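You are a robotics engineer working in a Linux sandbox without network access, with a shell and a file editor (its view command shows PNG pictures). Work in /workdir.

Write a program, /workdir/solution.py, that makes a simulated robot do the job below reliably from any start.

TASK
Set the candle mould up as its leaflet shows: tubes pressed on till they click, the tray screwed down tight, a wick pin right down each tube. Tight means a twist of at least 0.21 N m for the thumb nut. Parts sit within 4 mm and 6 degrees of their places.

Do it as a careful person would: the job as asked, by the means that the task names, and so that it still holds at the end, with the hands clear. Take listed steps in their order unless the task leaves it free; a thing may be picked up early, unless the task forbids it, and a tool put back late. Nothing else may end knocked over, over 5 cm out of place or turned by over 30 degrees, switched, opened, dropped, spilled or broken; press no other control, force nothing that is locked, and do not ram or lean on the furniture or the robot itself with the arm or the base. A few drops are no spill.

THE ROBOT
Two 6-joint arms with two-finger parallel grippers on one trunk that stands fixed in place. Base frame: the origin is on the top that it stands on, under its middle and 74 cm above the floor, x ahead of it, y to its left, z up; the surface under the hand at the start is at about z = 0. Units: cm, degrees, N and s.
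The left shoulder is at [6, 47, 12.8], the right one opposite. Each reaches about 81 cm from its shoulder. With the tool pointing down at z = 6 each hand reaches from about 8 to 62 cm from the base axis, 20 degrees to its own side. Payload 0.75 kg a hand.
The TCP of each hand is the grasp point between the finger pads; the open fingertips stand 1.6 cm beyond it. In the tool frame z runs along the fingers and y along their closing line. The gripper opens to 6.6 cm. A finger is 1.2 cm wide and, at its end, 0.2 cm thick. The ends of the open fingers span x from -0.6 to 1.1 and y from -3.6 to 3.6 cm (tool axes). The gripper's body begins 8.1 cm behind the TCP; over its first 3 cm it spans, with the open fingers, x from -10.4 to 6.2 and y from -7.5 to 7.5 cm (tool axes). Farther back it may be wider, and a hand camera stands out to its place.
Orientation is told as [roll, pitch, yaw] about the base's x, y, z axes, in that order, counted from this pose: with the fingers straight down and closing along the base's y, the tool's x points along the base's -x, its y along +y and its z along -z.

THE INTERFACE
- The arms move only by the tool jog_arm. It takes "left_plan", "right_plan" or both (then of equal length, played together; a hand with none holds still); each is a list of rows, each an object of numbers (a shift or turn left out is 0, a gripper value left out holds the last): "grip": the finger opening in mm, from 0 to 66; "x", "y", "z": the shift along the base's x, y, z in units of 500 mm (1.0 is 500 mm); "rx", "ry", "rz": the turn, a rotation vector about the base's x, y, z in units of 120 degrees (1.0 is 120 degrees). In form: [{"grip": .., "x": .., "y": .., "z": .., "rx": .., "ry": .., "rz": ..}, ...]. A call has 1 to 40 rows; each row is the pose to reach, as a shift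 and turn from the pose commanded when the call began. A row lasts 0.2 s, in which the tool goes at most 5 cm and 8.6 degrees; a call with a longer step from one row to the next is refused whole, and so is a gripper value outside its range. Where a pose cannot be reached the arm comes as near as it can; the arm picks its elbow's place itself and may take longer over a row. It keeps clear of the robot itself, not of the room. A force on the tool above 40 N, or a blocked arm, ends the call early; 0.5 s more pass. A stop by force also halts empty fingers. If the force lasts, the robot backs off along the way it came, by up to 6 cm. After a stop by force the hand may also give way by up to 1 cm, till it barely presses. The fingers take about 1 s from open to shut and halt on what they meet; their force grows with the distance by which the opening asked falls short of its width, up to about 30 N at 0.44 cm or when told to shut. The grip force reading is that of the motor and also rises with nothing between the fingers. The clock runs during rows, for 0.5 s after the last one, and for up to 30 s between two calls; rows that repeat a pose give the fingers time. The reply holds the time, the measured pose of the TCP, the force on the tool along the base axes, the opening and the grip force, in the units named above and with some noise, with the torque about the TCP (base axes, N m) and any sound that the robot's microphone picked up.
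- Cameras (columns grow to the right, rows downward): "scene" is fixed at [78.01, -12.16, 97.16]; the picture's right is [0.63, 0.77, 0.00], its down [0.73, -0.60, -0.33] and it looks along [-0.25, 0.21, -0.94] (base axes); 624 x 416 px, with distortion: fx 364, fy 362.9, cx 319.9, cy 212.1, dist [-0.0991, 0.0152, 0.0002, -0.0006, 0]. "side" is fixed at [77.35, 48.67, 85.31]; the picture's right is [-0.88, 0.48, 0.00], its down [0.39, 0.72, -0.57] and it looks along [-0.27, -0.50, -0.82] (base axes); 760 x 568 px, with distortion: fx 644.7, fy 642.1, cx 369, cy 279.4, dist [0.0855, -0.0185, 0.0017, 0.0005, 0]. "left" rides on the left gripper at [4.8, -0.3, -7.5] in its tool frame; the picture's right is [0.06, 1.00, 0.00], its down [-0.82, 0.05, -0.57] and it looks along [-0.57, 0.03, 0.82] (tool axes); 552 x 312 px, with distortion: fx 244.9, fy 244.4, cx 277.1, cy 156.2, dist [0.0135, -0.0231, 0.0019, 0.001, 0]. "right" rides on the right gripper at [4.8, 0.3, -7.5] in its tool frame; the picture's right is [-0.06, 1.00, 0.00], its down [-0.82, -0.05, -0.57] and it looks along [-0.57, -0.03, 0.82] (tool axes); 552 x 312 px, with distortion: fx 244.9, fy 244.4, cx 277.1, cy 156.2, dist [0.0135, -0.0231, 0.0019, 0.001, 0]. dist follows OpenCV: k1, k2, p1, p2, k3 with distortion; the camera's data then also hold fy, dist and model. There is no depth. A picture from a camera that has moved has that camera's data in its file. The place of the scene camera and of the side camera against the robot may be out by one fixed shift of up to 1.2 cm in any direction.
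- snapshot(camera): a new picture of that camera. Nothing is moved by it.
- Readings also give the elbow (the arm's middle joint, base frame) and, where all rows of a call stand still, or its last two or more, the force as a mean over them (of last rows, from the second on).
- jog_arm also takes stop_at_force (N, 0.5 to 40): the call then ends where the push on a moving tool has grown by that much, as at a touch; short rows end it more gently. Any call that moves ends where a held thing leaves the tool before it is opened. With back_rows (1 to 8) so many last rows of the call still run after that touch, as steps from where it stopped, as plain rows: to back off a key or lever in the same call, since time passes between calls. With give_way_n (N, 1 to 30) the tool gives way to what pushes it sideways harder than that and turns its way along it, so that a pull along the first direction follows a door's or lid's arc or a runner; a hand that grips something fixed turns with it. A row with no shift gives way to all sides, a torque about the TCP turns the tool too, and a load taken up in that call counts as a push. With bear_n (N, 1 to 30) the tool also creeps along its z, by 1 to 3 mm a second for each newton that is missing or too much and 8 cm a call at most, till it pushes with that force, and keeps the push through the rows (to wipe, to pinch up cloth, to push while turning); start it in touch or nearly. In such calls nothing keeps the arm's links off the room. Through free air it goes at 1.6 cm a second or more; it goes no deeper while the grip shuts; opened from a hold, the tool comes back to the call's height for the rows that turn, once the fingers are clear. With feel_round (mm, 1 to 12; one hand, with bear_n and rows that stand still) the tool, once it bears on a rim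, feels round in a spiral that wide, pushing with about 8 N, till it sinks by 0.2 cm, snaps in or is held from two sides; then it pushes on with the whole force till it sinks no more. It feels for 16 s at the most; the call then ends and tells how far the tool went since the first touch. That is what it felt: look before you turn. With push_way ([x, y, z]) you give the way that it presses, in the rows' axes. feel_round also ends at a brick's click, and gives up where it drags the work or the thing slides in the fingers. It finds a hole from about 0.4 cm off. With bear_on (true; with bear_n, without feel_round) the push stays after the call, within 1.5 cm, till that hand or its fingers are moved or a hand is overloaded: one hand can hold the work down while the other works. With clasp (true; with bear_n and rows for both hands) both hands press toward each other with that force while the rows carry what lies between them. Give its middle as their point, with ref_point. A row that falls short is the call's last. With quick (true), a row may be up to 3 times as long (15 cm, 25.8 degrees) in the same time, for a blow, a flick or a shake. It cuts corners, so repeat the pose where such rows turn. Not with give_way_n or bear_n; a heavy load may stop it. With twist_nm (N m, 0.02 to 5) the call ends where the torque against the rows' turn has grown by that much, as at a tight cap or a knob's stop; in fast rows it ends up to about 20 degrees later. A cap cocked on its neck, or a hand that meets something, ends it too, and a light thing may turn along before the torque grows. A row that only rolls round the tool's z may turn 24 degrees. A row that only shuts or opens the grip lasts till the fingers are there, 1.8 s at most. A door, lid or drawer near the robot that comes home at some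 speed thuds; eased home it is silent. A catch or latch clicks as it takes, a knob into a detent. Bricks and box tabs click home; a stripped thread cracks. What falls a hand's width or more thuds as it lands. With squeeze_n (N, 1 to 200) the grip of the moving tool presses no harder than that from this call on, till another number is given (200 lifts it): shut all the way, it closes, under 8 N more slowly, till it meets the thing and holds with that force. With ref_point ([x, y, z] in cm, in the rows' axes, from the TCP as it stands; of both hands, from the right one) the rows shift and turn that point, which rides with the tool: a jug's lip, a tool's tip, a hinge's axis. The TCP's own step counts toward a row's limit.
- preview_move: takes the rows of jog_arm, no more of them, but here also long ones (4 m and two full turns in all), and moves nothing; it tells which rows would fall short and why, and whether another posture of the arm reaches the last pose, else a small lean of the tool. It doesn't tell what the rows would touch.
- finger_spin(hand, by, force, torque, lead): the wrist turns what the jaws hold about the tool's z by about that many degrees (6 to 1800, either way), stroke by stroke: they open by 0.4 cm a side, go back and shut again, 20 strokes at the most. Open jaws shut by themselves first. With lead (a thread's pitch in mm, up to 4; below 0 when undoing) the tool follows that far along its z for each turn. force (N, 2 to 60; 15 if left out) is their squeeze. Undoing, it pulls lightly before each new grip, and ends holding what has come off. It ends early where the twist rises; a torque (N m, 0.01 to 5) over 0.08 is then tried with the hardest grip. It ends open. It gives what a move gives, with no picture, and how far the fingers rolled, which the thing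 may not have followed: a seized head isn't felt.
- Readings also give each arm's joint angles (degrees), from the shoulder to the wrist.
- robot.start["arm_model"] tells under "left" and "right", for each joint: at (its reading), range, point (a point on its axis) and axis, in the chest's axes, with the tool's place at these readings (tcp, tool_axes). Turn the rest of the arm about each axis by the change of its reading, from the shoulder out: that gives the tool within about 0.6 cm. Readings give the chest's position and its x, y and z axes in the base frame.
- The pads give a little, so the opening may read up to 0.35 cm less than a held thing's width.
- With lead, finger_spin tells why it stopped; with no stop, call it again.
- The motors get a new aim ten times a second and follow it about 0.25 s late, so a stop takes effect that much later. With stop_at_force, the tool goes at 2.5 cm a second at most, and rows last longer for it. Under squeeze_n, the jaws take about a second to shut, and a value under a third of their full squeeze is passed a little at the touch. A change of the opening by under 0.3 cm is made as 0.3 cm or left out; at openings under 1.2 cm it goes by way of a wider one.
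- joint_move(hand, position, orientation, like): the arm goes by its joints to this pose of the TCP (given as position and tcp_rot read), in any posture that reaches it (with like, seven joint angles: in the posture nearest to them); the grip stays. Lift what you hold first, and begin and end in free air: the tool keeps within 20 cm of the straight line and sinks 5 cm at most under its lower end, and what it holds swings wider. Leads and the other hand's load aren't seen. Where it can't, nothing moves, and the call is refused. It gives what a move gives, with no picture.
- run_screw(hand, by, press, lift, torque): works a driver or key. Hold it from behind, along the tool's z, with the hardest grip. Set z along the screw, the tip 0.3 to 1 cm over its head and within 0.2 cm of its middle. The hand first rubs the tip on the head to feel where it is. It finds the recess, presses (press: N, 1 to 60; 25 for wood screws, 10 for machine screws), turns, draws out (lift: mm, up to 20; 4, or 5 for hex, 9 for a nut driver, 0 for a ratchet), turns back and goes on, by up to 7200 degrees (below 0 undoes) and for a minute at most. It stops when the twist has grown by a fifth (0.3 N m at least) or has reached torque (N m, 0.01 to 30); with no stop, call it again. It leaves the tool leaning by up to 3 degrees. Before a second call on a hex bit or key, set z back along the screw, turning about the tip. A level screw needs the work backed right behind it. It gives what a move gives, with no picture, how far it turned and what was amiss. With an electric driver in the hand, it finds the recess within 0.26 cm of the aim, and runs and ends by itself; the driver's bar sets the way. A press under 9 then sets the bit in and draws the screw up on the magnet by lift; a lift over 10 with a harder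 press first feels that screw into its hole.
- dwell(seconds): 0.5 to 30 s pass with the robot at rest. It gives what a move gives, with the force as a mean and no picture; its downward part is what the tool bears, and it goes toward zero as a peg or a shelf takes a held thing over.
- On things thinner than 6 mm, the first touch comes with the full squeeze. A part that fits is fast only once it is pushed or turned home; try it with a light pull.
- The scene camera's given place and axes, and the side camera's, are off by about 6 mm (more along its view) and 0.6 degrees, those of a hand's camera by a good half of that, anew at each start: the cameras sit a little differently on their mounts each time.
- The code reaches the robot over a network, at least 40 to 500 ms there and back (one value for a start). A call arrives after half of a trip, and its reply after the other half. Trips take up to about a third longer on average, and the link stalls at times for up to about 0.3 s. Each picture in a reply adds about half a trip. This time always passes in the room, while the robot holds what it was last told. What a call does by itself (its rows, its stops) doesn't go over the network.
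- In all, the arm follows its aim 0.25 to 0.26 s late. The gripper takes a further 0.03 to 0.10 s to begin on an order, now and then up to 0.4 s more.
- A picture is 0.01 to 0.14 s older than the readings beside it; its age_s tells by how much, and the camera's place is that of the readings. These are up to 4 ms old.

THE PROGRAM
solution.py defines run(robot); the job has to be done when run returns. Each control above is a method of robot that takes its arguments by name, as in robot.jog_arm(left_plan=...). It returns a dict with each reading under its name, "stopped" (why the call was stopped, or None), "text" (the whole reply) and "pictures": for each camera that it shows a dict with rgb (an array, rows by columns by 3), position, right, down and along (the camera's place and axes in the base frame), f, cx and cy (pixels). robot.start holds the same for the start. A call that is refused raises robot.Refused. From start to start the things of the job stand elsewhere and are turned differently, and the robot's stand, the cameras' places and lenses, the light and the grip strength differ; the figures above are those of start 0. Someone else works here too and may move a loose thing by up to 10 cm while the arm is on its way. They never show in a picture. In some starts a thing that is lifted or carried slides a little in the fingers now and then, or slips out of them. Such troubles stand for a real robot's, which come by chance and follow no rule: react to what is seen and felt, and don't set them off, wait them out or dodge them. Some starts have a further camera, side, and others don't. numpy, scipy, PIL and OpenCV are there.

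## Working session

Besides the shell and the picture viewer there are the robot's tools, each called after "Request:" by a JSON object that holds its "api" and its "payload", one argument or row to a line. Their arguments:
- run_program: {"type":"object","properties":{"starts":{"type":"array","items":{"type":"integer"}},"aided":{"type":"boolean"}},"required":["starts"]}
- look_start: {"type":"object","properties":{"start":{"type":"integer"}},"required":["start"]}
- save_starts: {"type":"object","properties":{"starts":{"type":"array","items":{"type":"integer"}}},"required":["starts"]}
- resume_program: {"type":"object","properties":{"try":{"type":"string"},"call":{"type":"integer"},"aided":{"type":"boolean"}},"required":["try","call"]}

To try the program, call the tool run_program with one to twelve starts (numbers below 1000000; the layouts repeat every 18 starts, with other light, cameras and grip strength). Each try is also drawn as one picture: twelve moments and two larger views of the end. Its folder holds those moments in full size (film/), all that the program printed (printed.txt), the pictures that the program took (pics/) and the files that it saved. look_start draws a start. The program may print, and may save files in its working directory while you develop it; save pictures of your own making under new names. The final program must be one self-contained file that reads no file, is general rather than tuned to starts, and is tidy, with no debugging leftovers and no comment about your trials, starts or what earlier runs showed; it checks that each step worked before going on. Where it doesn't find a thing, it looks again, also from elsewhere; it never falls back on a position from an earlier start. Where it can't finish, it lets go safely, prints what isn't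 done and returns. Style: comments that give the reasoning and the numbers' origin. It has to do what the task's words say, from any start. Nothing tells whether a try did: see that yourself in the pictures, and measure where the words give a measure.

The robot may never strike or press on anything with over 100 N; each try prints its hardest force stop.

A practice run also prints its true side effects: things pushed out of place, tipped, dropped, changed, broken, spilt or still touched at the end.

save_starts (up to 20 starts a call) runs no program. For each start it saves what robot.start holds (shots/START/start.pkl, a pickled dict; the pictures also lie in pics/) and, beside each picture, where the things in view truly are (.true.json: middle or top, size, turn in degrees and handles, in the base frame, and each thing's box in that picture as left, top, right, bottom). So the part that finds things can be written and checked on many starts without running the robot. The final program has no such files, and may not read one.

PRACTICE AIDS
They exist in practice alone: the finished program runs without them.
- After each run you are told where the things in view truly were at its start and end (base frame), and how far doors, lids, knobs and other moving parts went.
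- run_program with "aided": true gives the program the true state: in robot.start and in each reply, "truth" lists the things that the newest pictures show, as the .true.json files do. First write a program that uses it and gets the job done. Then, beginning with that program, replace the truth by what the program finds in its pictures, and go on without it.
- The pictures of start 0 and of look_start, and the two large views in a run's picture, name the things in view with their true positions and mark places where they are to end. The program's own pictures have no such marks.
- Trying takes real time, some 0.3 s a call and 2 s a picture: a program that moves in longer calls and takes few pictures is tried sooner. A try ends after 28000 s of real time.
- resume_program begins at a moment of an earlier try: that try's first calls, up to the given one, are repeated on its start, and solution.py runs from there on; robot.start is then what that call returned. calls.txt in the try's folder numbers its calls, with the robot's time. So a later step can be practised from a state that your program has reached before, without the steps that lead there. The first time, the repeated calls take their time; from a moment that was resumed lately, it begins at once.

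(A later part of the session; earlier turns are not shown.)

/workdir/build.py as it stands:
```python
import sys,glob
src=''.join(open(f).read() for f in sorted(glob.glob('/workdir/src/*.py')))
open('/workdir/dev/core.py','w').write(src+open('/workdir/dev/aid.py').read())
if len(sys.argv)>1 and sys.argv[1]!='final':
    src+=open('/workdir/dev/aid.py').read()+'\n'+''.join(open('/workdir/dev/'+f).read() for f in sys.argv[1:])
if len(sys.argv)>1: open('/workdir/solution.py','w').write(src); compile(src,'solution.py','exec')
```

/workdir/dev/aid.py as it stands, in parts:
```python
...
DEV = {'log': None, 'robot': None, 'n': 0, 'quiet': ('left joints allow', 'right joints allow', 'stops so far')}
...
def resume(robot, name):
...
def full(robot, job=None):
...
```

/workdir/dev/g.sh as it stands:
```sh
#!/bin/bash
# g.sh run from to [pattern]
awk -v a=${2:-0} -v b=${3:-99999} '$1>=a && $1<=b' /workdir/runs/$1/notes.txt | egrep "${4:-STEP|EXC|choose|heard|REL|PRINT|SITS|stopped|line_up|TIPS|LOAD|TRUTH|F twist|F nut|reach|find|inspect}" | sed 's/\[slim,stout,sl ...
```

```bash
cd /workdir; cat dev/aid.py; cat src/i_job.py
```

```text
# ===== development aids =====
import pickle, time, os, traceback, sys
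np.set_printoptions(precision=2, suppress=True, linewidth=200)
DEV = {'log': None, 'robot': None, 'n': 0, 'quiet': ('left joints allow', 'right joints allow', 'stops so far')}
def note(*a):
    r = DEV['robot']
    if DEV['log'] is None: DEV['log'] = open('notes.txt', 'w') if r else sys.stdout
    print('%4d' % (r.count if r else 0), *a, file=DEV['log'], flush=True)
class Logged:
    def __init__(s, robot, count=0):
        s._r = robot; s.start = robot.start; s.Refused = robot.Refused; s.log = [('start', {}, robot.start, None)]; s.rig = None; s.time = 0; s.count = count; DEV['robot'] = s; s.t0 = time.time()
    def __getattr__(s, name):
        def f(**k):
            aims = {h: (a.aim.copy(), False) for h, a in s.rig.arms.items()} if s.rig else None
            try: r = getattr(s._r, name)(**k)
            except s.Refused as e: note('REFUSED', name, e); raise
            s.count += 1
            s.log.append((name, k, r if name != 'snapshot' else {}, aims, s.count)); s.time = r.get('time', s.time)
            odd = [l for l in r['text'].split('\n') if not l.startswith(('left_', 'right_', 'time', 'chest', 'truth'))] if name != 'snapshot' else []
            odd = [l for l in odd if l.strip() and not l.startswith(DEV.get('quiet', ('zzz',)))]
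            if odd: note('  <', name, {a: b for a, b in k.items() if 'plan' not in a and name != 'joint_move'}, ' | '.join(odd)[:420])
            return r
        return f
    def save(s): pickle.dump(s.log, open('log.pkl', 'wb'))
def truth_world(rig, truth):
    out = {}
    for t in truth:
        n = t['name']; c = np.array(t['centre'], float); flat = pose(rot_z(t['yaw']), (c[0], c[1], 0)); d = doubt((.05, .05, .005), (.01, .01, .4))
        if 'foot' in n: th = rig.add('foot', foot_shape()); th.put(flat, d)
        elif 'tray' in n: th = rig.add('tray', tray_shape()); th.put(flat, d)
        elif n == 'tube board': th = rig.add('tube board', tube_board_shape()); th.put(flat, d)
        elif n == 'wick pin board': th = rig.add('pin board', pin_board_shape()); th.put(flat, d)
        elif 'leaflet' in n: th = rig.add('leaflet', leaflet_shape()); th.put(flat @ pose(rot_z(180)) @ pose(rot_x(-LEAFLET_LEAN), (0, -9.87, 0)) if flat[0, 1] > 0 else flat @ pose(rot_x(-LEAFLET_LEAN), (0, -9.87, 0)), doubt((.5, .5, .01), (1, .01, 1)))
        elif n == 'wick pin': th = rig.add('pin', pin_shape()); th.put(pose(None, c - (0, 0, PIN_LENGTH / 2)), doubt(.1, .7))
        elif 'nut' in n: th = rig.add('nut', nut_shape()); th.put(pose(None, c), doubt(.1, 1 + t.get('tilt', 0)))
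        elif 'tube' in n:
            kind = n.split()[0]; th = rig.add('tube', tube_shape(kind), kind); th.put(pose(None, c), doubt(.1, 1))
        else: continue
        th.true = t; out.setdefault(th.name, []).append(th)
    return out
def overlay(view, things, scale=2, verdict=None):
    im = cv2.resize(view.rgb[..., ::-1], None, fx=scale, fy=scale, interpolation=cv2.INTER_CUBIC)
    for th in things:
        if not th.found: continue
        t = Trace(view, th); v = (verdict or {}).get(th)
        col = (255, 160, 0) if v is None else (0, 255, 0) if v >= .3 else (255, 0, 255)
        for u in t.uv: cv2.circle(im, tuple(int(round(x)) for x in (u + .5) * scale - .5), 1 if scale > 2 else 0, col, -1)
        if len(t.uv) and v is not None: cv2.putText(im, '%.2f' % v, tuple(int(x) for x in t.uv.max(0) * scale), 0, .45, (255, 255, 0), 1)
    return im
def tag(t): return (t.kind or t.name).replace(' board', 'B')
def brief(x):
    if isinstance(x, Arm): return x.side
    if isinstance(x, Plan): return 'Plan(%.1f %s %s take %.1f %s give %.1f %s)' % (x.cost, x.arm.side, tag(x.thing), x.take.cost, brief(x.take.pose), x.give.cost, brief(x.give.pose)) + ' goal ' + brief(x.goal)
    if isinstance(x, Slot) or callable(x) or isinstance(x, dict) and 'left_opening' not in x: return ''
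    if isinstance(x, Thing): return tag(x)
    if isinstance(x, Place): return '@' + str(x.at[:3, 3].round(1))
    if isinstance(x, np.ndarray): return str(x[:3, 3].round(2)) + ('/%.0f' % angle_between(x[:3, 2], -UP)) if x.shape == (4, 4) else str(x.round(1)) if x.ndim == 1 else '..'
    if isinstance(x, (list, tuple)): return '[' + ','.join(map(brief, x[:6])) + ']'
    if isinstance(x, float): return '%.2f' % x
    if isinstance(x, dict): return ('STOP ' if x.get('stopped') else '') + 'open %.2f %.2f' % (x['left_opening'], x['right_opening'])
    if isinstance(x, View): return ''
    if hasattr(x, 'brief'): return x.brief()
    return str(x)[:40]
def traced(cls, *names, after=False):
    for name in names:
        def wrap(f, name=name):
            def g(self, *a, **k):
                if not after: note('>', name, *map(brief, a))
                t = time.time(); r = f(self, *a, **k)
                if after: note(' ', name, *map(brief, a), '->', brief(r), '(%.1fs)' % (time.time() - t))
                return r
            return g
        if hasattr(cls, name): setattr(cls, name, wrap(getattr(cls, name)))
_look = Bench.look
def look(self, name, *a, **k):
    v = _look(self, name, *a, **k)
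    note('  look', name, ' '.join('%s %.2f' % (tag(t), s) for t, s in v.verdict.items() if s is not None))
    if DEV['robot']:
        os.makedirs('o', exist_ok=True); cv2.imwrite('o/%04d_%s.jpg' % (DEV['robot'].count, name), overlay(v, self.things, 2, v.verdict), [1, 88])
    return v
Bench.look = look
_find = find
def find(rig, views, wanted, region, least):
    if DEV['robot'] and wanted and wanted[0].name in ('tube', 'nut', 'pin'): dump(rig, 'find%04d.pk' % DEV['robot'].count, (views, wanted, region, least), views)
    t = time.time(); _find(rig, views, wanted, region, least)
    note('  find', brief(wanted), np.round(region), '->', [brief(t.pose) if t.found else None for t in wanted], '(%.1fs)' % (time.time() - t))
_stroke = Job.stroke
def stroke(self, arm, poses, stops, idle=None):
    r = _stroke(self, arm, poses, stops, idle); note('F twist' if idle else 'F idle', np.array(r)); return r
Job.stroke = stroke
traced(Rig, 'travel', 'settle', after=True)
traced(Bench, 'hunt', 'seek_nearby')
traced(Rig, 'grip', 'stir', after=True)
traced(Handler, 'take', 'bring', 'watch', 'let_go', 'put_down')
traced(Handler, 'inspect', 'line_up', 'height', after=True)
traced(Planner, 'choose', after=True)
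traced(Job, 'recover', 'press_rim', 'shed')
_sits = Job.sits
def sits(self, arm, thing, target, cameras, *a):
    put = thing.put
    def spy(m, *a, **k):
        rel(self, thing, target); put(m, *a, **k)
    thing.put = spy
    try: r = _sits(self, arm, thing, target, cameras, *a)
    finally: del thing.put
    note('SITS', r); return r
Job.sits = sits
_lu, _h = Handler.line_up, Handler.height
def tips(self, thing, target, fit):
    m = min([inverse(target.pose) @ thing.pose @ s for s in (SPINS[0], SPINS[12])], key=lambda m: -m[0, 0]) if thing is self.tray else inverse(target.pose) @ thing.pose
    note('   TIPS', *(apply(m, fit.tips) - fit.tips), 'tilt', m[:2, 2] / DEG)
def lu(self, arm, cameras, target, fit):
    r = _lu(self, arm, cameras, target, fit); tips(self, arm.load, target, fit); return r
def hh(self, thing, target, fit):
    tips(self, thing, target, fit); return _h(self, thing, target, fit)
Handler.line_up, Handler.height = lu, hh
_print = print
def print(*a, **k):
    _print(*a, **k)
    if DEV['robot'] and 'file' not in k: note('PRINT', *a)
def as_core():
    import types
    if __name__ == 'core': return
    m = sys.modules['core'] = types.ModuleType('core'); m.__dict__.update(globals())
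    for c in list(globals().values()):
        if isinstance(c, type) and c.__module__ == __name__: c.__module__ = 'core'
def dump(job, file, extra, views=()):
    as_core(); r, job.robot = job.robot, None
    vs = list(job.samples.values()) + list(views); kept = [dict(v.__dict__) for v in vs]
    for v in vs: v._gaps, v._nearness, v._paints, v.smooth = {}, {}, {}, None
    try: pickle.dump((job, extra, vs), open(file, 'wb'))
    finally:
        job.robot = r
        for v, k in list(zip(vs, kept))[::-1]: v.__dict__.update(k)
def undump(file):
    as_core(); job, extra, vs = pickle.load(open(file, 'rb'))
    for v in vs: v.smooth = cv2.GaussianBlur(v.rgb.astype(np.float32), (0, 0), 0.7); v._gaps = {}
    return job, extra
def checkpoint(job, name):
    r = job.robot; dump(job, '%s.ck' % name, r.count); note('CHECKPOINT', name, 'time %.0f real %.0f' % (r.time, time.time() - r.t0))

def start_job(robot, ck=None):
    if ck:
        job, count = undump(ck); robot = Logged(robot, count); job.robot = robot
        for a in job.arms.values(): a.read(robot.start) if 'left_opening' in robot.start else 0
    else: robot = Logged(robot); job = Job(robot)
    robot.rig = job
    return robot, job
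def rel(job, thing, target):
    m = inverse(target.pose) @ thing.pose
    p = thing.shape.spots.mean(0); note('REL', tag(thing), apply(m, p) - p, 'tilt', m[:2, 2] * np.sign(m[2, 2]) / DEG)
_play = Rig.play
def play(self, arm, aims, *a, **k):
    r = _play(self, arm, aims, *a, **k)
    if sys._getframe(1).f_code.co_name == 'press':
        L = sys._getframe(1).f_locals; note('    push', L['push'], 'F', arm.force, 'd', apply(arm.pose, L['point']) - apply(L['goal'], L['point']), 'q-q*', arm.q - L['q'], 'extra', L['extra'])
    return r
Rig.play = play
def resume(robot, name):
    import glob
    s = os.getcwd().rsplit('_start', 1)[1]
    f = sorted(glob.glob('/workdir/runs/*_start%s/%s.ck' % (s, name)))[-1]
    robot, job = start_job(robot, f)
    job.surveyed = True
    for a in job.arms.values(): a.tried = getattr(a, 'tried', [])
    if not hasattr(job, 'seats'):
        fresh = Job(robot)
        job.seats, job.deck, job.studs, job.holes = fresh.seats, fresh.deck, fresh.studs, fresh.holes
        for p in job.seats + job.studs + [job.deck]: p.base = job.foot
        for p in job.holes: p.base = job.tray
        for k, t in job.seated.items(): job.seats[k].thing, job.seats[k].fast = t, True
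        if job.tray.parent is job.foot: job.deck.thing = job.tray
        for k, t in getattr(job, 'started', {}).items(): job.studs[k].thing = t
    for p in job.pins: p.shape = pin_shape()
    for p in job.nuts: p.shape = nut_shape()
    return robot, job

_lal = Handler.look_at_load
def lal(self, arm, cameras, slid):
    th = arm.load; before = th.state
    try: _lal(self, arm, cameras, slid)
    finally:
        d = th.state @ inverse(before); note('   LOAD', tag(th), 'slid', slid, 'moved', d[:3, 3], turn_vector(d[:3, :3]) / DEG, 'open %.2f' % arm.opening, 't %.0f' % (self.robot.time))
Handler.look_at_load = lal
def truth(job, cam='scene', what='nut', label=''):
    r = job.robot.snapshot(camera=cam); T = r.get('truth') or []
    f = [t for t in T if 'foot' in t['name']]
    if not f: note('TRUTH none', [t['name'] for t in T]); return
    F = pose(rot_z(f[0]['yaw']), (*f[0]['centre'][:2], 0)); F = F if F[:3, 0] @ job.foot.pose[:3, 0] > 0 else F @ SPINS[12]
    note('TRUTH', label, 'foot', f[0]['centre'], f[0]['yaw'], *['| %s %s yaw %s tilt %s' % (t['name'][:9], apply(inverse(F), t['centre']), t.get('yaw'), t.get('tilt')) for t in T if what in t['name'] and t['centre'][2] > 5 and abs(apply(inverse(F), t['centre'])[1]) < 4])

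def full(robot, job=None):
    if job is None: robot, job = start_job(robot)
    agenda, n = job.agenda, [0]
    def spy():
        for what, step in agenda():
            def go(step=step, what=what):
                del job.agenda
                try: n[0] += 1; checkpoint(job, 'c%04d' % robot.count); note('STEP', what)
                finally: job.agenda = spy
                if n[0] > DEV.get('most', 99): raise SystemError('enough')
                r = job.robot; del job.agenda
                try: step()
                finally: job.agenda = spy
            yield what, go
    job.agenda = spy
    try: left = job.work(); print('LEFT', left, 'time %.0f real %.0f' % (robot.time, time.time() - robot.t0))
    except Exception: traceback.print_exc(); note('EXC', traceback.format_exc())
    finally: robot.save()
Shape.rounded = []


# ---------------------------------------------------------------------------------------------
# The job.
# ---------------------------------------------------------------------------------------------
TIGHT, ENOUGH = 0.21, 0.32  # N m: what is asked, and what leaves room for the reading's error
PATIENCE = 6  # failed steps in a row
FINGERTIP = 0.25  # its thickness

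# How a part goes into its place. It first touches `entry` above it; it is lined up `gap` higher,
# with its leading `tips` right to `within`, and is in if it then goes `dips` deeper. A tilt
# counts with `lever` and a turn with `span`. `mouth` holds the points that a camera should see.
Slot = collections.namedtuple("Slot", "entry gap dips tips within lever span mouth")


def steady(readings):
    """The twist that these readings prove. One is 0.03 N m off, so it takes the mean of two
    successive ones, or a single one less 0.1."""
    return max(*np.convolve([0, *readings], (0.5, 0.5)), max(readings) - 0.1)


class Job(Handler):
    def __init__(self, robot):
        super().__init__(robot)
        self.seats = [Place(self.foot, pose(None, (x, 0, TUBE_TOP - TUBE_LENGTH / 2)), kind)
                      for x, kind in SEATS]
        self.deck = Place(self.foot, pose(None, TUBE_TOP * UP))
        self.studs = [Place(self.foot, pose(None, (x, 0, THREAD_TOP + NUT_HEIGHT / 2)))
                      for x in (-POST_X, POST_X)]
        self.holes = [Place(self.tray, pose(None, (x, 0, TRAY_FLOOR + PIN_PROUD - PIN_LENGTH)))
                      for x, _ in SEATS]

    def sits(self, arm, thing, target, cameras, shift, tilt):
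        """Whether the thing that the arm has let go is seen within so much of the target. If so, it is
        taken to be there. A wrong no costs much, so it takes three looks from different sides."""
        point = thing.shape.spots.mean(0)
        deep = apply(target.at, point)[2] - apply(thing.state, point)[2]  # so far, the fingers slid down it
        left = shifted(thing.state, max(0, deep) * UP)
        self.jolt(0.1)
        for again in (1, 1, 0):
            thing.put(target.base.pose @ left, np.zeros(6), target.base)
            thing.loosen(doubt(0.2, tilt), pivot=apply(thing.pose, point))
            seen = max(self.look(name, thing).verdict[thing] or 0 for name in cameras)
            off = inverse(target.pose) @ thing.pose
            turned = min(apart(np.eye(4), m)[1] for m in likenesses(thing, off)) * (thing is self.tray)
            if seen > 0.4 and norm(apply(off, point) - point) < shift and max(
                    turned, angle_between(off[:3, 2], UP)) < tilt:
                target.fill(thing)
                return True
            if again:
                cameras = self.watch(arm, apply(target.pose, thing.shape.spots), [], cameras[0])
        thing.put(thing.pose, doubt(0.2, 2))  # it counts as loose, and in the way till a close look says no
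        return False

    def fit_tube(self):
        plan = self.fetch(self.tubes, self.tube_board.place, [seat for seat in self.seats if not seat.thing])
        arm, tube, seat, clicks = plan.arm, plan.thing, plan.goal, self.clicks
        entry = PLUG_TOP - TUBE_TOP + TUBE_LENGTH
        mouth = around(TUBE_RADIUS[tube.kind] + 0.1, [entry + 0.3 - TUBE_LENGTH / 2])
        cameras = self.enter(arm, seat, Slot(entry, 0.5, [0.5], [-TUBE_LENGTH / 2 * UP], 0.1, 4, 0.3, mouth))
        self.press(arm, tube.state[:3, 3], range(4, 23, 3), 1.0)
        self.let_go(arm, self.foot)
        seat.fast = self.clicks > clicks
        if seat.fast:
            seat.fill(tube)
        elif not self.sits(arm, tube, seat, cameras, 0.35, 3):
            raise Trouble("the tube doesn't stand on its plug")

    def press_rim(self, seat):
        """The pads slip along steel at about 20 N. For more, the fingertips are set on the tube's
        rim, one on each side."""
        tube, clicks, options = seat.thing, self.clicks, []
        opening = 2 * TUBE_RADIUS[tube.kind] - TUBE_WALL - FINGERTIP

        def top(height):
            return pose(None, tube.place + (TUBE_LENGTH / 2 + height) * UP)

        for arm, tilt, roll in itertools.product(self.arms.values(), (0, 15, 30, 45), (0, 180)):
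            tip = np.array([PAD_MIDDLE + np.sign(tilt) * (-0.4 if roll else 0.5), 0, 1.6])  # lowest corner
            poses = [top(0.8) @ spin @ pose(leaning(0, tilt, roll)) @ pose(None, -tip) for spin in SPINS]
            stance = self.stance(arm, poses, opening, 3, but=[tube])
            options.append((stance.cost + (tilt / 30) ** 2, arm, stance.pose, tip))
        _, arm, m, tip = min(options, key=lambda option: option[0])
        if m is None:
            raise Trouble("no hand gets onto the tube's rim")
        arm.tried.append(m)
        tool = pose(m[:3, :3]) @ pose(None, -tip)
        self.go(arm, arm.reach(shifted(m, 3 * UP), 0), grip=OPEN)
        self.review(arm.side)
        self.grip(arm, opening)
        arm.exit, arm.width = UP, opening
        for height in (1.5, 0.4):
            self.glide(arm, top(height) @ tool, step=0.8)
            self.look(arm.side, tube)
            self.settle(arm, top(height) @ tool, 0.07, top(height)[:3, 3], (1, 1, 0.3, 1, 1, 0.1))
        self.sink(arm, top(0)[:3, 3], apply(arm.pose, tip)[2] - top(0)[2, 3])
        self.press(arm, tip, range(4, 38, 3), 1.2)
        self.jolt(0.1)
        arm.exit = None
        self.glide(arm, shifted(arm.pose, 4 * UP))
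        if self.clicks == clicks:
            raise Trouble("the tube doesn't click")
        seat.fast = True

    def fit_tray(self):
        arm, entry = self.fetch([self.tray], self.tray.place, [self.deck]).arm, STUD_TOP - TUBE_TOP
        holes = grid((-POST_X, POST_X), [0], [0])
        mouth = np.vstack([around(0.6, [entry]) + hole for hole in holes])
        cameras = self.enter(arm, self.deck, Slot(entry, 0.4, [0.7], holes, 0.07, 4, POST_X, mouth))
        self.glide(arm, self.aligned(arm, self.deck.pose), step=0.4)
        self.let_go(arm, self.foot)
        if not self.sits(arm, self.tray, self.deck, cameras, 0.35, 2):
            raise Trouble("the tray doesn't lie on the tubes")

    def fit_nut(self):
        plan = self.fetch(self.nuts, self.pin_board.place, [stud for stud in self.studs if not stud.thing])
        entry, tip = STUD_TOP - THREAD_TOP, -NUT_HEIGHT / 2 * UP
        slot = Slot(entry, 0.3, [0.7], [tip], 0.06, 1, 0.1, tip + around(0.6, (0.4, entry)))
        cameras = self.enter(plan.arm, plan.goal, slot)
        self.let_go(plan.arm, self.foot)
        if not self.sits(plan.arm, plan.thing, plan.goal, cameras, 0.4, 8):
            raise Trouble("the nut isn't on its stud")

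    def strokes(self, stud):
        """The best arm and tool poses, in the foot's frame, for turning a nut clockwise. Upright, only
        the last joint turns; where the arm is too short for that, the hand leans and goes round on a
        cone. It stays at one height, with the fingertips 7 mm over the tray."""
        best, axis = (np.inf,), pose(None, (stud.at[0, 3], 0, THREAD_END + 0.6))
        for arm, tilt, roll in itertools.product(self.arms.values(), range(0, 41, 5), (0, 180)):
            grip = low_grip(0, 0, -0.3, tilt, roll) @ pose(None, (PAD_MIDDLE * (tilt == 0), 0, 0))
            arcs, last = [[]], None
            for angle in range(360, -360, -10) if (tilt / 20) ** 2 < best[0] else ():
                m = axis @ pose(rot_z(angle)) @ grip
                q = arm.reach(self.foot.pose @ m, 8)
                cost = np.inf if q is None or q[2] < 42 else arm.strain(q) + self.crowding(
                    arm, [self.foot.pose @ m], hand_balls(2 * NUT_RADIUS + 1), [stud.thing])
                if cost > 8 or last is None or np.abs(q - last).max() > 30:
                    arcs.append([])
                if cost <= 8:
                    arcs[-1].append((cost, m))
                last = q
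            for arc, n in itertools.product(arcs, (5, 7, 10, 15, 22)):
                for costs, poses in (zip(*arc[i:i + n]) for i in range(len(arc) - n + 1)):
                    cost = max(costs) + (tilt / 20) ** 2 + 2 * (tilt > 0) + 30 / (n - 1)
                    best = (cost, arm, poses) if cost < best[0] else best
        if len(best) == 1:
            raise Trouble("no hand can turn the nut")
        return best[1:]

    def stroke(self, arm, poses, stops, idle=None):
        """Turn through the poses, open, and turn back. Tells the twist that was read at the `stops`
        (numbers of poses). With `idle`, an empty stroke's readings, it takes the nut along, tells
        what comes on top of those, and goes no farther than is enough. A tight nut rolls out of the
        pads; that shows as their closing by more than its knurls account for (0.9 mm)."""
        def turn_through(steps, lead, relax):
            path = [arm.reach(shifted(self.foot.pose @ poses[k], -lead * k / 36 * UP), -4) for k in steps]
            if any(q is None for q in path) or self.follow(arm, path, relax)["stopped"]:
                raise Trouble("the %s hand can't go round the nut" % arm.side)

        self.jolt(0.04)
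        self.tray.loosen(doubt((0.02, 0.02, 0), 0.05))
        self.look(arm.side)
        self.settle(arm, self.foot.pose @ poses[0], 0.15, weights=(1, 1, 0.6, 3, 3, 0.3), tries=2)
        if idle:
            self.grip(arm, 0)
            if abs(arm.opening - arm.width) > 0.4:
                raise Trouble("the fingers closed to %.1f cm on the nut" % arm.opening)
        read, closed = [], arm.opening
        for begin, end in zip([0, *stops], stops):
            turn_through(range(begin + 1, end + 1), PITCH, False)
            read.append(arm.torque[2] - (idle(end) if idle else 0))
            if idle and (steady(read) > ENOUGH or arm.opening < closed - 0.13):
                break
        self.play(arm, [arm.lead(arm.q, 0)], grip=arm.width + 1)
        turn_through(range(end - 1, -1, -1), 0, True)
        return read

    def screw(self, stud):
        """Stroke by stroke down the thread. The twist that is read in an empty stroke is the wrist's
        friction. Where the thread's end may be near, the twist is read at every pose, in which it grows
        by about 0.05 N m. If the pads slip before it is ENOUGH, a few more strokes get what they can."""
        (arm, poses), nut = self.strokes(stud), stud.thing
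        self.park(self.other(arm))
        self.go(arm, arm.reach(shifted(self.foot.pose @ poses[0], 3.5 * UP), -4), grip=OPEN)
        self.review(arm.side)
        nut.loosen(doubt((0, 0, 0.4), 0))
        support = self.look(arm.side, nut).verdict[nut]
        if support is not None and support < 0.3:
            nut.lose()
            stud.thing = None
            raise Trouble("the nut is no longer on its stud")
        arm.exit, arm.width, steps = UP, width(nut), range(1, len(poses))
        self.glide(arm, shifted(self.foot.pose @ poses[0], 2.3 * UP), grip=arm.width + 1)
        self.settle(arm, shifted(self.foot.pose @ poses[0], 2.3 * UP), 0.15)
        self.glide(arm, self.foot.pose @ poses[0], step=0.7)
        idle = np.polynomial.Polynomial.fit(steps, self.stroke(arm, poses, steps), 2 if len(steps) > 6 else 0)
        best, hard, thread = 0, 0, (THREAD_TOP - THREAD_END) / PITCH
        for turns in np.arange(1, 36 * (thread + 4) / len(steps)) * len(steps) / 36:
            near = hard or self.failures or turns > thread - 0.7
            read = self.stroke(arm, poses, steps if near else steps[-1:], idle)
            best, hard = max(best, steady(read)), hard + (max(read) > 0.17)
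            self.jolt(0.25 * (hard > 0))
            if best > ENOUGH or hard > 2 and best > (TIGHT + ENOUGH) / 2 or hard > 4 and best > TIGHT:
                break
        self.let_go(arm)
        self.jolt(0.2)
        self.tray.loosen(doubt((0.05, 0.05, 0.03), 0.2))  # its holes have 1 mm of play
        if best < TIGHT:
            raise Trouble("the nut has taken only %.2f N m" % best)
        stud.at = pose(None, (stud.at[0, 3], 0, THREAD_END + NUT_HEIGHT / 2))
        nut.put(stud.pose, doubt((0.05, 0.05, 0.5), 1), self.foot)
        cameras = self.watch(arm, apply(stud.pose, around(NUT_RADIUS, (-0.7, 0.7))), [], arm.side)
        if max(self.look(name, nut).verdict[nut] or 0 for name in cameras) > 0.5 and (
                nut.place[2] > stud.pose[2, 3] + 0.4):
            raise Trouble("the nut is tight before it is down")
        nut.put(stud.pose, doubt(0.05, 1), self.foot)
        stud.fast = True

    def fit_pin(self):
        """The pin's round tip finds the hole from 1.5 mm off, and below that the plug's funnel. The tip
        mirrors the copper and is hard to see; so a second, deeper dip has to show that it is in."""
        plan = self.fetch(self.pins, self.pin_board.place, [hole for hole in self.holes if not hole.thing])
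        arm, hole, entry = plan.arm, plan.goal, PIN_LENGTH - PIN_PROUD
        slot = Slot(entry, 0.4, [0.9, 2.2], [np.zeros(3)], 0.07, 1.5, 0.1, around(0.3, (entry, entry + 2)))
        cameras = self.enter(arm, hole, slot, tries=8)
        for height in (5, 2, 1.5, 0.05):  # it is set upright before its tip comes to the funnel
            self.glide(arm, self.aligned(arm, hole.above(height)), step=0.5)
            if height >= 2:
                self.look_at_load(arm, cameras, 0.4)
        self.let_go(arm, self.tray)
        if not self.sits(arm, plan.thing, hole, cameras, 0.35, 5):
            raise Trouble("the pin isn't right down")

    def agenda(self):
        """What isn't done, each with the step that does it, in the leaflet's order."""
        if not self.surveyed:
            yield "the parts aren't found", self.survey
        for seat in self.seats:
            if seat.thing and not seat.fast:
                yield "a tube hasn't clicked", functools.partial(self.press_rim, seat)
        if not all(seat.thing for seat in self.seats):
            yield "not all tubes are on", self.fit_tube
        if not self.deck.thing:
            yield "the tray isn't on", self.fit_tray
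        for stud in self.studs:
            if stud.thing and not stud.fast:
                yield "a nut isn't tight", functools.partial(self.screw, stud)
        if not all(stud.thing for stud in self.studs):
            yield "not both nuts are on", self.fit_nut
        if not all(hole.thing for hole in self.holes):
            yield "not all wick pins are in", self.fit_pin

    def recover(self):
        """Get the hands free and out from among the things; each step is tried for itself."""
        self.jolt(0.3)
        for arm in self.arms.values():
            for step in (self.back_off, self.stow, self.stow, self.shed, self.shed, self.leave):
                try:
                    step(arm)
                except (Trouble, Slip) as trouble:
                    print("Trouble:", trouble)

    def stow(self, arm):
        """Set the load down on a free spot, or else lay it where it came from."""
        thing = arm.load
        if thing:
            held = [Plan(0, arm, thing, Grip(0, inverse(thing.state), arm.width), None, None, None)]
            costs = [(plan.cost + norm(spot[:3, 3] - thing.place) / 20, spot)
                     for spot in self.spots(thing) for plan in self.extend(held, spot, True)]
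            self.put_down(arm, min(costs + [(20, arm.origin)], key=lambda option: option[0])[1])

    def shed(self, arm):
        """A load that is held askew is lowered just as it hangs, and let go 4 mm over the wood."""
        if arm.load:
            parts, level = arm.parts(), pose(arm.pose[:3, :3])
            low = (apply(level, parts[:, :3])[:, 2] - parts[:, 3]).min()
            poses = [pose(None, place + (0.4 - low) * UP) @ spin @ level
                     for place in self.bare_places(arm.load) for spin in SPINS[::2]]
            stance = self.stance(arm, poses, arm.width + 1, 5, but=[arm.load])
            if stance.pose is None:
                raise Trouble("there is no place for the %s" % arm.load.name)
            self.go(arm, arm.reach(shifted(stance.pose, 5 * UP), 0))
            arm.exit = stance.way
            self.glide(arm, stance.pose, step=0.6)
            self.let_go(arm)

    def leave(self, arm):
        if arm.load or arm.exit is not None:
            arm.exit = UP if arm.exit is None else arm.exit
            self.let_go(arm)

    def work(self):
        """Each step checks its own result. One that fails is taken up anew, from what is seen then."""
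        while self.failures < PATIENCE:
            _, step = next(self.agenda(), (None, None))
            if not step:
                break
            try:
                step()
                self.failures = 0
                for arm in self.arms.values():
                    arm.tried = []
            except (Trouble, Slip) as trouble:
                print("Trouble:", trouble)
                self.recover()
                self.failures += 1
        for arm in self.arms.values():
            with contextlib.suppress(Trouble, Slip):
                self.park(arm)
        return [what for what, _ in self.agenda()]


def run(robot):
    left = Job(robot).work()
    print("Not done: %s." % "; ".join(left) if left else "The mould is set up.")
```

```bash
cd /workdir; cat src/h_hand.py; cat src/f_bench.py
```

```text
# ---------------------------------------------------------------------------------------------
# Taking a thing, and putting it into its place.
# ---------------------------------------------------------------------------------------------
class Handler(Planner):
    def inspect(self, arm, thing):
        """From close by: is it there, a tube of the kind and a nut the way up that it seemed?
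        Tells the thing that is there."""
        view, m = self.review(arm.side), thing.pose
        guesses = [(thing, m)] + [(thing, m @ FLIP)] * (thing in self.nuts)
        guesses += [(t, shifted(m, UP * (width(t) - width(thing)) / 2 * (abs(m[2, 2]) < 0.7)))
                    for t in self.tubes if thing in self.tubes and not t.found and t.kind != thing.kind][:1]
        saved, results, parent = self.belief.save(), [], thing.parent
        near, far = doubt((0.3, 0.3, 0.15), 3), doubt((1, 1, 0.25), (4, 4, 7))
        for (kind, at), doubts in itertools.product(guesses, (near, far)):
            thing.found = False
            view.hiders = self.hiders()
            kind.put(at, np.minimum(doubts, ways_of_lying(kind)[1]), parent)
            fit(self.belief, view, [kind])
            support = Trace(view, kind).support()
            odds = backing([view], kind) + support - 0.15 * norm(kind.place - m[:3, 3])
            odds -= 0.2 * (kind is not thing or upside_down(kind))
            results.append((odds, support, kind, self.belief.save()))
            self.belief.restore(saved)
            kind.found = False
        _, support, kind, state = max(results, key=lambda result: result[0])
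        if support < 0.45:
            thing.lose()
            return None
        self.belief.restore(state)
        kind.found = True
        rest(self, kind)
        return kind

    def take(self, plan):
        """Tells False if the thing isn't as the plan has it; nothing is touched then."""
        arm, thing, way, grip = plan.arm, plan.thing, plan.take.way, plan.grip.tip @ plan.grip.pose
        thing.relabel(inverse(thing.pose) @ plan.take.pose @ inverse(grip))
        was = thing.pose
        arm.tried.append(plan.take.pose)
        self.go(arm, arm.reach(shifted(plan.take.pose, HOVER * way), 0), grip=OPEN)
        if self.inspect(arm, thing) is not thing or (np.array(apart(was, thing.pose)) > (0.8, 8)).any():
            return False
        arm.exit, arm.width = way, plan.grip.width
        self.glide(arm, shifted(thing.pose @ grip, 3.5 * way), grip=min(OPEN, arm.width + 1.6))
        thing.loosen(np.minimum(doubt(0.15, 1.5), ways_of_lying(thing)[1]))
        if (self.look(arm.side, thing).verdict[thing] or 0) < 0.3:
            raise Trouble("the %s has moved" % thing.name)
        rest(self, thing)
        self.settle(arm, shifted(thing.pose @ grip, 3.5 * way), 0.3, tries=2)
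        for back in (0.8, 0):
            self.glide(arm, shifted(thing.pose @ grip, back * way), step=0.8)
            self.settle(arm, shifted(thing.pose @ grip, back * way), 0.15, tries=2)
        self.grip(arm, 0)
        if not -min(0.45, arm.width / 2) < arm.opening - arm.width < 0.25:
            raise Trouble("the fingers closed to %.1f cm on the %s" % (arm.opening, thing.name))
        # The pads centre it and square it up; along them it stays where it was.
        held, grip = inverse(arm.pose) @ thing.pose @ plan.grip.tip, plan.grip.pose
        at = apply(held, grip[:3, 3]) * (1, 0, 1)
        held[:3, :3] = swing(held[:3, :3] @ grip[:3, 1], (0, 1, 0)) @ held[:3, :3]
        held[:3, 3] += at - apply(held, grip[:3, 3])
        thing.put(arm.pose @ held, doubt((0.25, 0.08, 0.25), (1.5, 3, 1.5)), arm, arm.pose[:3, :3])
        arm.load, arm.origin = thing, was
        self.glide(arm, shifted(arm.pose, RISES[thing.name][0] * UP), step=0.8)  # off a peg, out of a hole
        arm.exit = None
        self.look_at_load(arm, [arm.side], 1)
        return True

    def fetch(self, pool, near, goals):
        """Get one of the pool's things into a hand, in a grip that suits one of the goals. One
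        that lies loose on the mould is in the way, so it comes first; and so the search begins
        where one was dropped."""
        def choice(anywhere=True):
            astray = [thing for thing in pool if self.foot.shape.distance(
                apply(inverse(self.foot.pose), [thing.place * (1, 1, 0) + UP]))[0] < 0]
            return self.choose(astray, goals) or anywhere and self.choose(pool, goals)

        plan, near = None, self.dropped.place if self.dropped in pool and not self.dropped.found else near
        for _ in range(8):
            plan = choice(anywhere=plan is not None) or self.hunt(pool, near, choice)
            near = plan.thing.place
            if self.take(plan):
                if plan.goal.base:
                    return plan
                self.put_down(plan.arm, plan.goal.pose)
        raise Trouble("no %s came into a hand" % pool[0].name)

    def look_at_load(self, arm, cameras, slid):
        """It may have slid along the pads or turned between them, by about `slid` times 3 mm. If
        a picture doesn't bear that out, the other has the first say, and then the load is sought
        farther off. One camera alone is easily fooled, so a far guess has to suit them all better."""
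        thing, views, results = arm.load, [self.look(name) for name in cameras], []
        saved, was = self.belief.save(), thing.state
        near, far = doubt((0.3, 0.03, 0.3), (0.7, 4, 0.7)) * slid, doubt((0.7, 0.12, 0.7), (2.5, 14, 2.5))
        for doubts, order in itertools.product((near, far), (views, views[::-1])[:len(views)]):
            self.belief.restore(saved)
            thing.loosen(doubts, arm.pose[:3, :3], arm.pose[:3, 3])
            for view in order:  # the own camera is so near that it sees the load well or not at all
                fit(self.belief, view, [thing], 0.55 if view.camera.parent is arm else 0.35)
            seen = [trace.support() for view in views for trace in gather(view, [thing])[0]] or [1]
            if doubts is near and min(seen) > 0.55:
                return
            moved, turned = apart(np.eye(4), thing.state @ inverse(was))
            odds = np.mean(seen) - 0.08 * (doubts is far) - 0.1 * moved - 0.005 * turned
            results.append((odds, max(seen), self.belief.save()))
        _, support, state = max(results, key=lambda result: result[0])
        self.belief.restore(state)
        if support < (0.3 if thing in self.tubes else 0.45):  # steel mirrors the wood and shows less outline
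            raise Trouble("the %s isn't in the fingers as it should be" % thing.name)

    def aligned(self, arm, target):
        """The tool's pose that puts its load there, turning a round one as little as can be."""
        m = arm.load.pose
        if arm.load is self.tray:
            m = min(likenesses(self.tray, target), key=lambda option: apart(option, m)[1])
        else:
            m = pose(swing(m[:3, 2], target[:3, 2]) @ m[:3, :3], target[:3, 3])
        return m @ inverse(arm.load.state)

    def bring(self, arm, target):
        """Carry the load to above the target. Tells the stance in which it is to be let go."""
        thing, rise = arm.load, RISES[arm.load.name][1]
        poses = [m @ inverse(thing.state) for m in likenesses(thing, target)]
        give = self.stance(arm, poses, arm.width + 1, rise, but=[thing])
        if give.pose is None:
            raise Trouble("the %s can't be put in place as it is held" % thing.name)
        arm.tried.append(give.pose)
        self.go(arm, arm.reach(shifted(give.pose, rise * UP), 0))
        return give

    def watch(self, arm, points, poses, across):
        """Have the other hand's camera look at these points, from clear of these poses of the
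        tool and across the line of sight of the camera `across`. Tells the cameras to use."""
        other, sight = self.other(arm), unit((points.mean(0) - self.cameras[across].place) * (1, 1, 0))
        hidden = unit(arm.pose[:3, 1] * (1, 1, 0)) * (arm.load in self.nuts)  # from there, behind a finger
        joints = [q for q in (arm.reach(m, 0) for m in poses) if q is not None]
        avoid = np.vstack([arm.balls(q, arm.parts(OPEN)) for q in joints + [arm.true]])

        def dislike(line):
            alike = (1.5 if across == arm.side else 6) * (line @ sight) ** 2
            return alike + 4 * (unit(line[:2]) @ hidden[:2]) ** 4

        for q in self.vantages(other, points, (17, 21, 26), (20, 35, 50), avoid, dislike):
            with contextlib.suppress(Trouble):
                self.travel(other, q, grip=OPEN)
                self.review(other.side)
                return [other.side, arm.side]
        self.park(other)
        return [arm.side] + self.fixed

    def line_up(self, arm, cameras, target, slot):
        """Look and correct till the load hangs just over the target's mouth. Tells the doubt about
        where its tips are."""
        height, weights = slot.entry + slot.gap, (1, 1, 0.3, slot.lever, slot.lever, slot.span)
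        self.regain(arm)
        for _ in range(5):
            goal, before = self.aligned(arm, target.above(height)), arm.q
            at = apply(goal @ arm.load.state, slot.tips).mean(0)
            if self.settle(arm, goal, slot.within, at, weights, tries=0) < slot.within:
                break
            if apart(arm.pose, goal)[0] > 0.6:
                self.glide(arm, goal, step=0.8)
            if self.settle(arm, goal, 0.7 * slot.within, at, weights) > 0.4:
                raise Trouble("something holds the %s back" % arm.load.name)
            if arm.q is before:
                break
            self.look_at_load(arm, cameras, 0.1)
        rows = [arm.load.shifts(tip, target.base)[:2] for tip in apply(arm.load.pose, slot.tips)]
        return math.sqrt(max(np.linalg.eigvalsh(r @ self.belief.cov @ r.T)[-1] for r in rows))

    def height(self, thing, target, slot):
        """How far its tips are above their places; infinite if they are beside them."""
        tips = apply(inverse(target.pose) @ thing.pose, slot.tips)
        aside = cdist(tips[:, :2], np.array(slot.tips)[:, :2]).min(1).max()
        return (tips - slot.tips)[:, 2].max() if aside < 0.45 else np.inf

    def dip(self, arm, cameras, target, slot, feel):
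        """Lower the load that is lined up, and tell whether it went in; if not, it is lifted again.
        The arm is soft, so a miss presses with only about 6 N for each cm."""
        thing, mouth = arm.load, apply(target.pose, slot.mouth).mean(0)

        def inside(depth, jolt):
            self.jolt(jolt)
            self.look_at_load(arm, cameras, 0.4)
            return self.height(thing, target, slot) < slot.entry - depth / 2

        for depth, way in zip(slot.dips, np.diff([-slot.gap, *slot.dips])):
            self.sink(arm, mouth, way)
            done = inside(depth, 0.05)
            if feel and not done:
                self.stir(arm, mouth)
                done = inside(depth, 0.1)
            if not done:
                sunk = target.pose[2, 3] + slot.entry - thing.place[2]
                self.sink(arm, mouth, -max(0.3, sunk) - slot.gap)
                return False
        return True

    def enter(self, arm, target, slot, tries=5):
        """Carry the load over its place and lower it a little way in. A camera tells little about
        the distance along its line of sight, so in doubt, or after a miss, it looks from another
        side. A nut, whose bore has only 1 mm to spare, is also felt into place after each miss,
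        and a tube from its third miss on."""
        thing, across, was = arm.load, arm.side, None
        self.jolt(0.1)
        for attempt in range(tries):
            if was is None:
                was, give = target.pose, self.bring(arm, target.pose)
            arm.exit, points = give.way, apply(target.pose, slot.mouth)
            cameras = self.watch(arm, points, [shifted(give.pose, d * give.way) for d in (0, HOVER)], across)
            across = cameras[0]
            if apart(was, target.pose)[0] > 2:  # someone has moved the mould
                self.back_off(arm)
                was = None
                continue
            base = Trace(self.samples[across], target.base)
            if base.weight > 30 and base.support() < 0.2:
                raise Trouble("the mould isn't to be seen where it stood")
            self.look_at_load(arm, cameras, 0.1 if attempt == 1 else 1)
            if self.line_up(arm, cameras, target, slot) > slot.within / 2 and not attempt:
                continue
            if self.dip(arm, cameras, target, slot, attempt >= {"nut": 0, "tube": 2}.get(thing.name, tries)):
                return cameras
        raise Trouble("the %s doesn't go into its place" % thing.name)

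    def withdraw(self, arm, way, far):
        """Leave from among the things by so far, or by as far as the arm reaches."""
        away, arm.exit = [shifted(arm.pose, d * way) for d in np.arange(far, 0, -1)], None
        self.glide(arm, next((m for m in away if arm.reach(m, 0) is not None), away[-1]))

    def back_off(self, arm):
        if arm.load and arm.exit is not None:
            self.withdraw(arm, UP, RISES[arm.load.name][1])

    def let_go(self, arm, parent=None):
        """Open the fingers just enough, and leave by the way that was planned."""
        thing, arm.load = arm.load, None
        if thing:
            thing.put(thing.pose, doubt(0.15, 2), parent)
        self.grip(arm, min(OPEN, arm.width + 1))
        self.withdraw(arm, arm.exit, HOVER)

    def put_down(self, arm, spot):
        """Stand the load on a spot. The arm is soft, so it may aim 1 mm too low."""
        thing, arm.exit = arm.load, self.bring(arm, spot).way
        with contextlib.suppress(Trouble):  # even if it isn't seen, it is best let go near the table
            self.look_at_load(arm, [arm.side], 1)
        for height in (0.7, -0.1):
            self.glide(arm, shifted(self.aligned(arm, spot), height * UP), step=0.6)
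        self.let_go(arm)
        thing.put(pose(spot[:3, :3], (*thing.place[:2], spot[2, 3])), doubt(0.2, 2))


# ---------------------------------------------------------------------------------------------
# Keeping track of the things of the job.
# ---------------------------------------------------------------------------------------------
def square(middle, half):
    return middle[0] - half, middle[0] + half, middle[1] - half, middle[1] + half


class Bench(Rig):
    def __init__(self, robot):
        super().__init__(robot)
        self.leaflet, self.foot, self.tray = (self.add(*part) for part in (
            ("leaflet", leaflet_shape()), ("foot", foot_shape()), ("tray", tray_shape())))
        self.tube_board = self.add("tube board", tube_board_shape())
        self.pin_board = self.add("pin board", pin_board_shape())
        # One more than there are of each kind, so that a mistaken one doesn't crowd out a true one.
        self.tubes = [self.add("tube", tube_shape(kind), kind) for kind in ("slim", "stout") * 3]
        self.nuts = [self.add("nut", nut_shape()) for _ in range(3)]
        self.pins = [self.add("pin", pin_shape()) for _ in range(4)]
        self.fixed = [name for name in self.cameras if name not in self.arms]
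        self.surveyed, self.failures = False, 0  # failures since a step last worked

    def landmarks(self):
        """Large things that rest on the table; the arms are corrected by them."""
        return [thing for thing in (self.foot, self.tray, self.tube_board, self.pin_board)
                if thing.found and thing.parent not in self.arms.values()]

    def jolt(self, by):
        """The mould stands loose, and a touch may have shifted it by so many cm."""
        self.foot.loosen(doubt((by, by, 0), (0, 0, 5 * by)))

    def look(self, name, *things, least=0.3):
        """Take a picture; fit the landmarks to it, and then these things one by one."""
        view = self.view(name)
        view.verdict = fit(self.belief, view, [t for t in self.landmarks() if t not in things])
        for thing in things:
            view.verdict.update(fit(self.belief, view, [thing], least))
        return view

    def review(self, name):
        """Look, and seek anew the landmarks that aren't where they were."""
        view = self.look(name)
        for thing, support in view.verdict.items():
            if support is not None and support < 0.3 and not thing.parent and Trace(view, thing).weight > 30:
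                self.seek_nearby(thing, [view])
        return view

    def seek_nearby(self, thing, views):
        """Someone may have moved it by 10 cm. If it doesn't show, it is left where it was."""
        saved, thing.found = self.belief.save(), False
        views = views + [self.look(name) for name in self.fixed if views[0].camera is not self.cameras[name]]
        find(self, views, [thing], square(thing.place, 12), 0.4)
        if not thing.found:
            self.belief.restore(saved)
            thing.found = True

    def park(self, *arms):
        for arm in arms or self.arms.values():
            if np.abs(arm.true - PARKED).max() > 5:
                self.travel(arm, PARKED, grip=None if arm.load else OPEN)

    def go(self, arm, goal, **options):
        """Travel, with the other arm parked first if it is in the way."""
        other = self.other(arm)
        if goal is None:
            raise Trouble("out of the %s arm's reach" % arm.side)
        if between(arm.balls(goal, arm.parts()), other.balls(other.true, other.parts())).min() > 6:
            with contextlib.suppress(Trouble):
                self.travel(arm, goal, **options)
                return
        self.park(other)
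        self.travel(arm, goal, **options)

    def overlook(self, point, distances=(32, 38), slopes=(90, 75, 60, 45), arm=None):
        """Bring a hand camera over a point, and tell what it sees; None if neither gets there."""
        points = point + grid((-10, 0, 10), (-10, 0, 10), [0])
        arms = [arm] if arm else sorted(self.arms.values(), key=lambda a: norm(a.kin.shoulder - point))
        for arm in [arm for arm in arms if not arm.load]:
            for q in self.vantages(arm, points, distances, slopes, None, lambda sight: 3 + 3 * sight[2])[:2]:
                with contextlib.suppress(Trouble):
                    self.go(arm, q, grip=OPEN)
                    return self.review(arm.side)
        return None

    def hunt(self, pool, near, enough):
        """Look over the table, outward from `near`, for things of one name till `enough` gives a
        result. What was known of the loose ones in sight is dropped: they roll, or someone moves them.
        False guesses mostly get a backing under 0.23; but a tube's flanks mirror the wood, so that it may
        get little more. After a failure, weaker guesses are worth a close look too."""
        least = (0.27 if pool is self.tubes else 0.33) - 0.04 * (self.failures % 3)
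        wide = [self.review(name) for name in self.fixed]
        spots = [p for p in near * (1, 1, 0) + grid(np.arange(-4, 5) * 18, np.arange(-7, 8) * 18, [2])
                 if TABLE[0] < p[0] < TABLE[1] and TABLE[2] < p[1] < TABLE[3]]
        stale = [thing for thing in pool if thing.found and not thing.parent]
        for spot in sorted(spots, key=lambda p: norm(p - near)):
            view = self.overlook(spot)
            if view:
                for thing in [thing for thing in stale if np.abs(thing.place - spot)[:2].max() < 15]:
                    thing.found = False
                    stale.remove(thing)
                missing = [thing for thing in pool if not thing.found]
                find(self, [view] + wide, missing, square(spot, 18), least)
                result = enough()
                if result:
                    return result
        raise Trouble("no %s is to be seen where a hand can take it" % pool[0].name)

    def survey(self):
        """Find the large things from above before anything moves, then let each hand's camera
        see the foot from two sides, which shows how its joints read wrong."""
        start = [self.view(name, picture) for name, picture in self.robot.start["pictures"].items()]
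        wide = [view for view in start if view.camera is self.cameras["scene"]]
        large = [self.leaflet, self.foot, self.tube_board, self.pin_board, self.tray]
        for _ in range(2):  # the second time, the arms are out of the picture
            for thing in large:
                if not thing.found:
                    find(self, wide, [thing], TABLE, 0.35)
            self.park()
            wide = [self.look(name) for name in self.fixed]
        for thing in large[1:]:
            if not thing.found:
                near = self.foot.place if self.foot.found else np.array([np.mean(TABLE[:2]), 0, 0])
                self.hunt([thing], near, lambda: thing.found)
        for pin, hole in zip(self.pins, PIN_HOLES):
            pin.put(self.pin_board.pose @ pose(None, (*hole, BOARD_TOP)), doubt(0.05, 1), self.pin_board)
        for arm in self.arms.values():
            for distances, slopes in (((36,), (90, 75, 60)), ((24,), (50, 35))):
                self.overlook(self.foot.place + 2 * UP, distances, slopes, arm)
            self.park(arm)
        self.surveyed = True
```

```bash
cd /workdir; nproc; free -g | head -2; grep -n "dropped" src/*.py; cat > dev/q13.py <<'E'
def run(robot):
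    robot, job = resume(robot, 'c0156'); job.dropped = None; job.failures = 0; DEV['most'] = 3
    full(robot, job)
E
python3 build.py q13.py; ls runs/046_start60/*.ck; W=200 dev/g.sh 046_start60 0 2000 'CHECKPOINT|STEP|PRINT' | head -30
```

```text
2
               total        used        free      shared  buff/cache   available
Mem:               3           0           3           0           0           3
src/d_arm.py:163:        self.random, self.clicks, self.dropped = np.random.default_rng(0), 0, None
src/d_arm.py:324:                    self.dropped, holder.load = holder.load, None
src/d_arm.py:325:                    self.dropped.lose()
src/d_arm.py:326:                    raise Slip("the %s slipped out of the fingers" % self.dropped.name)
src/f_bench.py:88:        result. What was known of the loose ones in sight is dropped: they roll, or someone moves them.
src/h_hand.py:73:        where one was dropped."""
src/h_hand.py:79:        plan, near = None, self.dropped.place if self.dropped in pool and not self.dropped.found else near
runs/046_start60/c0000.ck
runs/046_start60/c0028.ck
runs/046_start60/c0075.ck
runs/046_start60/c0109.ck
runs/046_start60/c0156.ck
runs/046_start60/c0258.ck
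runs/046_start60/c0330.ck
runs/046_start60/c0417.ck
runs/046_start60/c0507.ck
runs/046_start60/c0596.ck
runs/046_start60/c0686.ck
runs/046_start60/c0773.ck
 0 CHECKPOINT c0000 time 0 real 0
 0 STEP the parts aren't found
 28 CHECKPOINT c0028 time 101 real 148
 28 STEP not all tubes are on
 75 CHECKPOINT c0075 time 218 real 319
 75 STEP a tube hasn't clicked
 109 CHECKPOINT c0109 time 293 real 378
 109 STEP not all tubes are on
 156 CHECKPOINT c0156 time 404 real 501
 156 STEP not all tubes are on
 258 PRINT Trouble: no tube is to be seen where a hand can take it
 258 CHECKPOINT c0258 time 902 real 1185
 258 STEP not all tubes are on
 330 CHECKPOINT c0330 time 1148 real 1498
 330 STEP not all tubes are on
 417 PRINT Trouble: no tube is to be seen where a hand can take it
 417 CHECKPOINT c0417 time 1553 real 2027
 417 STEP not all tubes are on
 507 PRINT Trouble: no tube is to be seen where a hand can take it
 507 CHECKPOINT c0507 time 1986 real 2579
 507 STEP not all tubes are on
 596 PRINT Trouble: no tube is to be seen where a hand can take it
 596 CHECKPOINT c0596 time 2403 real 3080
 596 STEP not all tubes are on
 686 PRINT Trouble: no tube is to be seen where a hand can take it
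 686 CHECKPOINT c0686 time 2822 real 3595
 686 STEP not all tubes are on
 773 PRINT Trouble: no tube is to be seen where a hand can take it
 773 CHECKPOINT c0773 time 3222 real 4074
 773 STEP not all tubes are on
```

Request:
{"api": "resume_program", "payload": {
  "try": "046_start60",
  "call": 156
}}

```text
start 60: the program ran to its end; ended at 652 s after 102 calls; force stops 0; side effects: taper tube1 on the floor; picture: runs/047_start60/film.png
truly, at the start (base frame, cm): candle mould foot middle [44.8, 6.0, 6.6], turned 83.0 degrees; pouring tray middle [56.2, 2.7, 0.8], turned 95.0 degrees; wick pin middle [48.8, 27.1, 6.9], turned 87.0 degrees; wick pin middle [49.0, 31.5, 6.9], turned 87.0 degrees; wick pin middle [49.2, 35.9, 6.9], turned 87.0 degrees; wick pin middle [49.4, 40.2, 6.9], turned 87.0 degrees; slim mould tube middle [64.2, -41.9, 1.4], turned 93.0 degrees; stout mould tube middle [71.4, -15.8, 2.1], turned 180.0 degrees; stout mould tube middle [49.1, -29.1, 5.7], turned 95.0 degrees; slim mould tube middle [54.2, -21.5, 2.3], turned -135.0 degrees; thumb nut middle [57.9, 42.9, 1.3], turned -26.0 degrees; thumb nut middle [44.2, 27.5, 1.0], turned 37.0 degrees; candle mould leaflet middle [24.2, 4.9, 13.3], turned 94.0 degrees; wick pin board middle [53.7, 33.4, 2.7], turned 87.0 degrees; tube board middle [53.2, -24.2, 1.3], turned 95.0 degrees
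truly, at the end (base frame, cm): candle mould foot middle [44.8, 6.0, 6.6], turned 83.0 degrees; pouring tray middle [56.2, 2.7, 0.8], turned 95.0 degrees; wick pin middle [48.8, 27.1, 6.9], turned 87.0 degrees; wick pin middle [49.0, 31.5, 6.9], turned 87.0 degrees; wick pin middle [49.2, 35.9, 6.9], turned 87.0 degrees; wick pin middle [49.4, 40.2, 6.9], turned 87.0 degrees; slim mould tube middle [43.8, -1.7, 6.4], turned 98.0 degrees; stout mould tube middle [90.7, -19.9, -71.9], turned 73.0 degrees; stout mould tube middle [45.1, 8.8, 6.4], turned 119.0 degrees; slim mould tube middle [45.8, 13.7, 6.4], turned -115.0 degrees; thumb nut middle [57.9, 42.9, 1.3], turned -26.0 degrees; thumb nut middle [44.2, 27.5, 1.0], turned 37.0 degrees; candle mould leaflet middle [24.2, 4.9, 13.3], turned 94.0 degrees; tube board middle [53.2, -24.2, 1.3], turned 95.0 degrees; wick pin board middle [53.7, 33.4, 2.7], turned 87.0 degrees
Trouble: the tube has moved
Trouble: the fingers closed to 0.0 cm on the tube
Traceback (most recent call last):
  File "solution.py", line 2643, in full
    try: left = job.work(); print('LEFT', left, 'time %.0f real %.0f' % (robot.time, time.time() - robot.t0))
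                ~~~~~~~~^^
  File "solution.py", line 2418, in work
    step()
    ~~~~^^
  File "solution.py", line 2637, in go
    if n[0] > DEV.get('most', 99): raise SystemError('enough')
                                   ^^^^^^^^^^^^^^^^^^^^^^^^^^^
SystemError: enough
```

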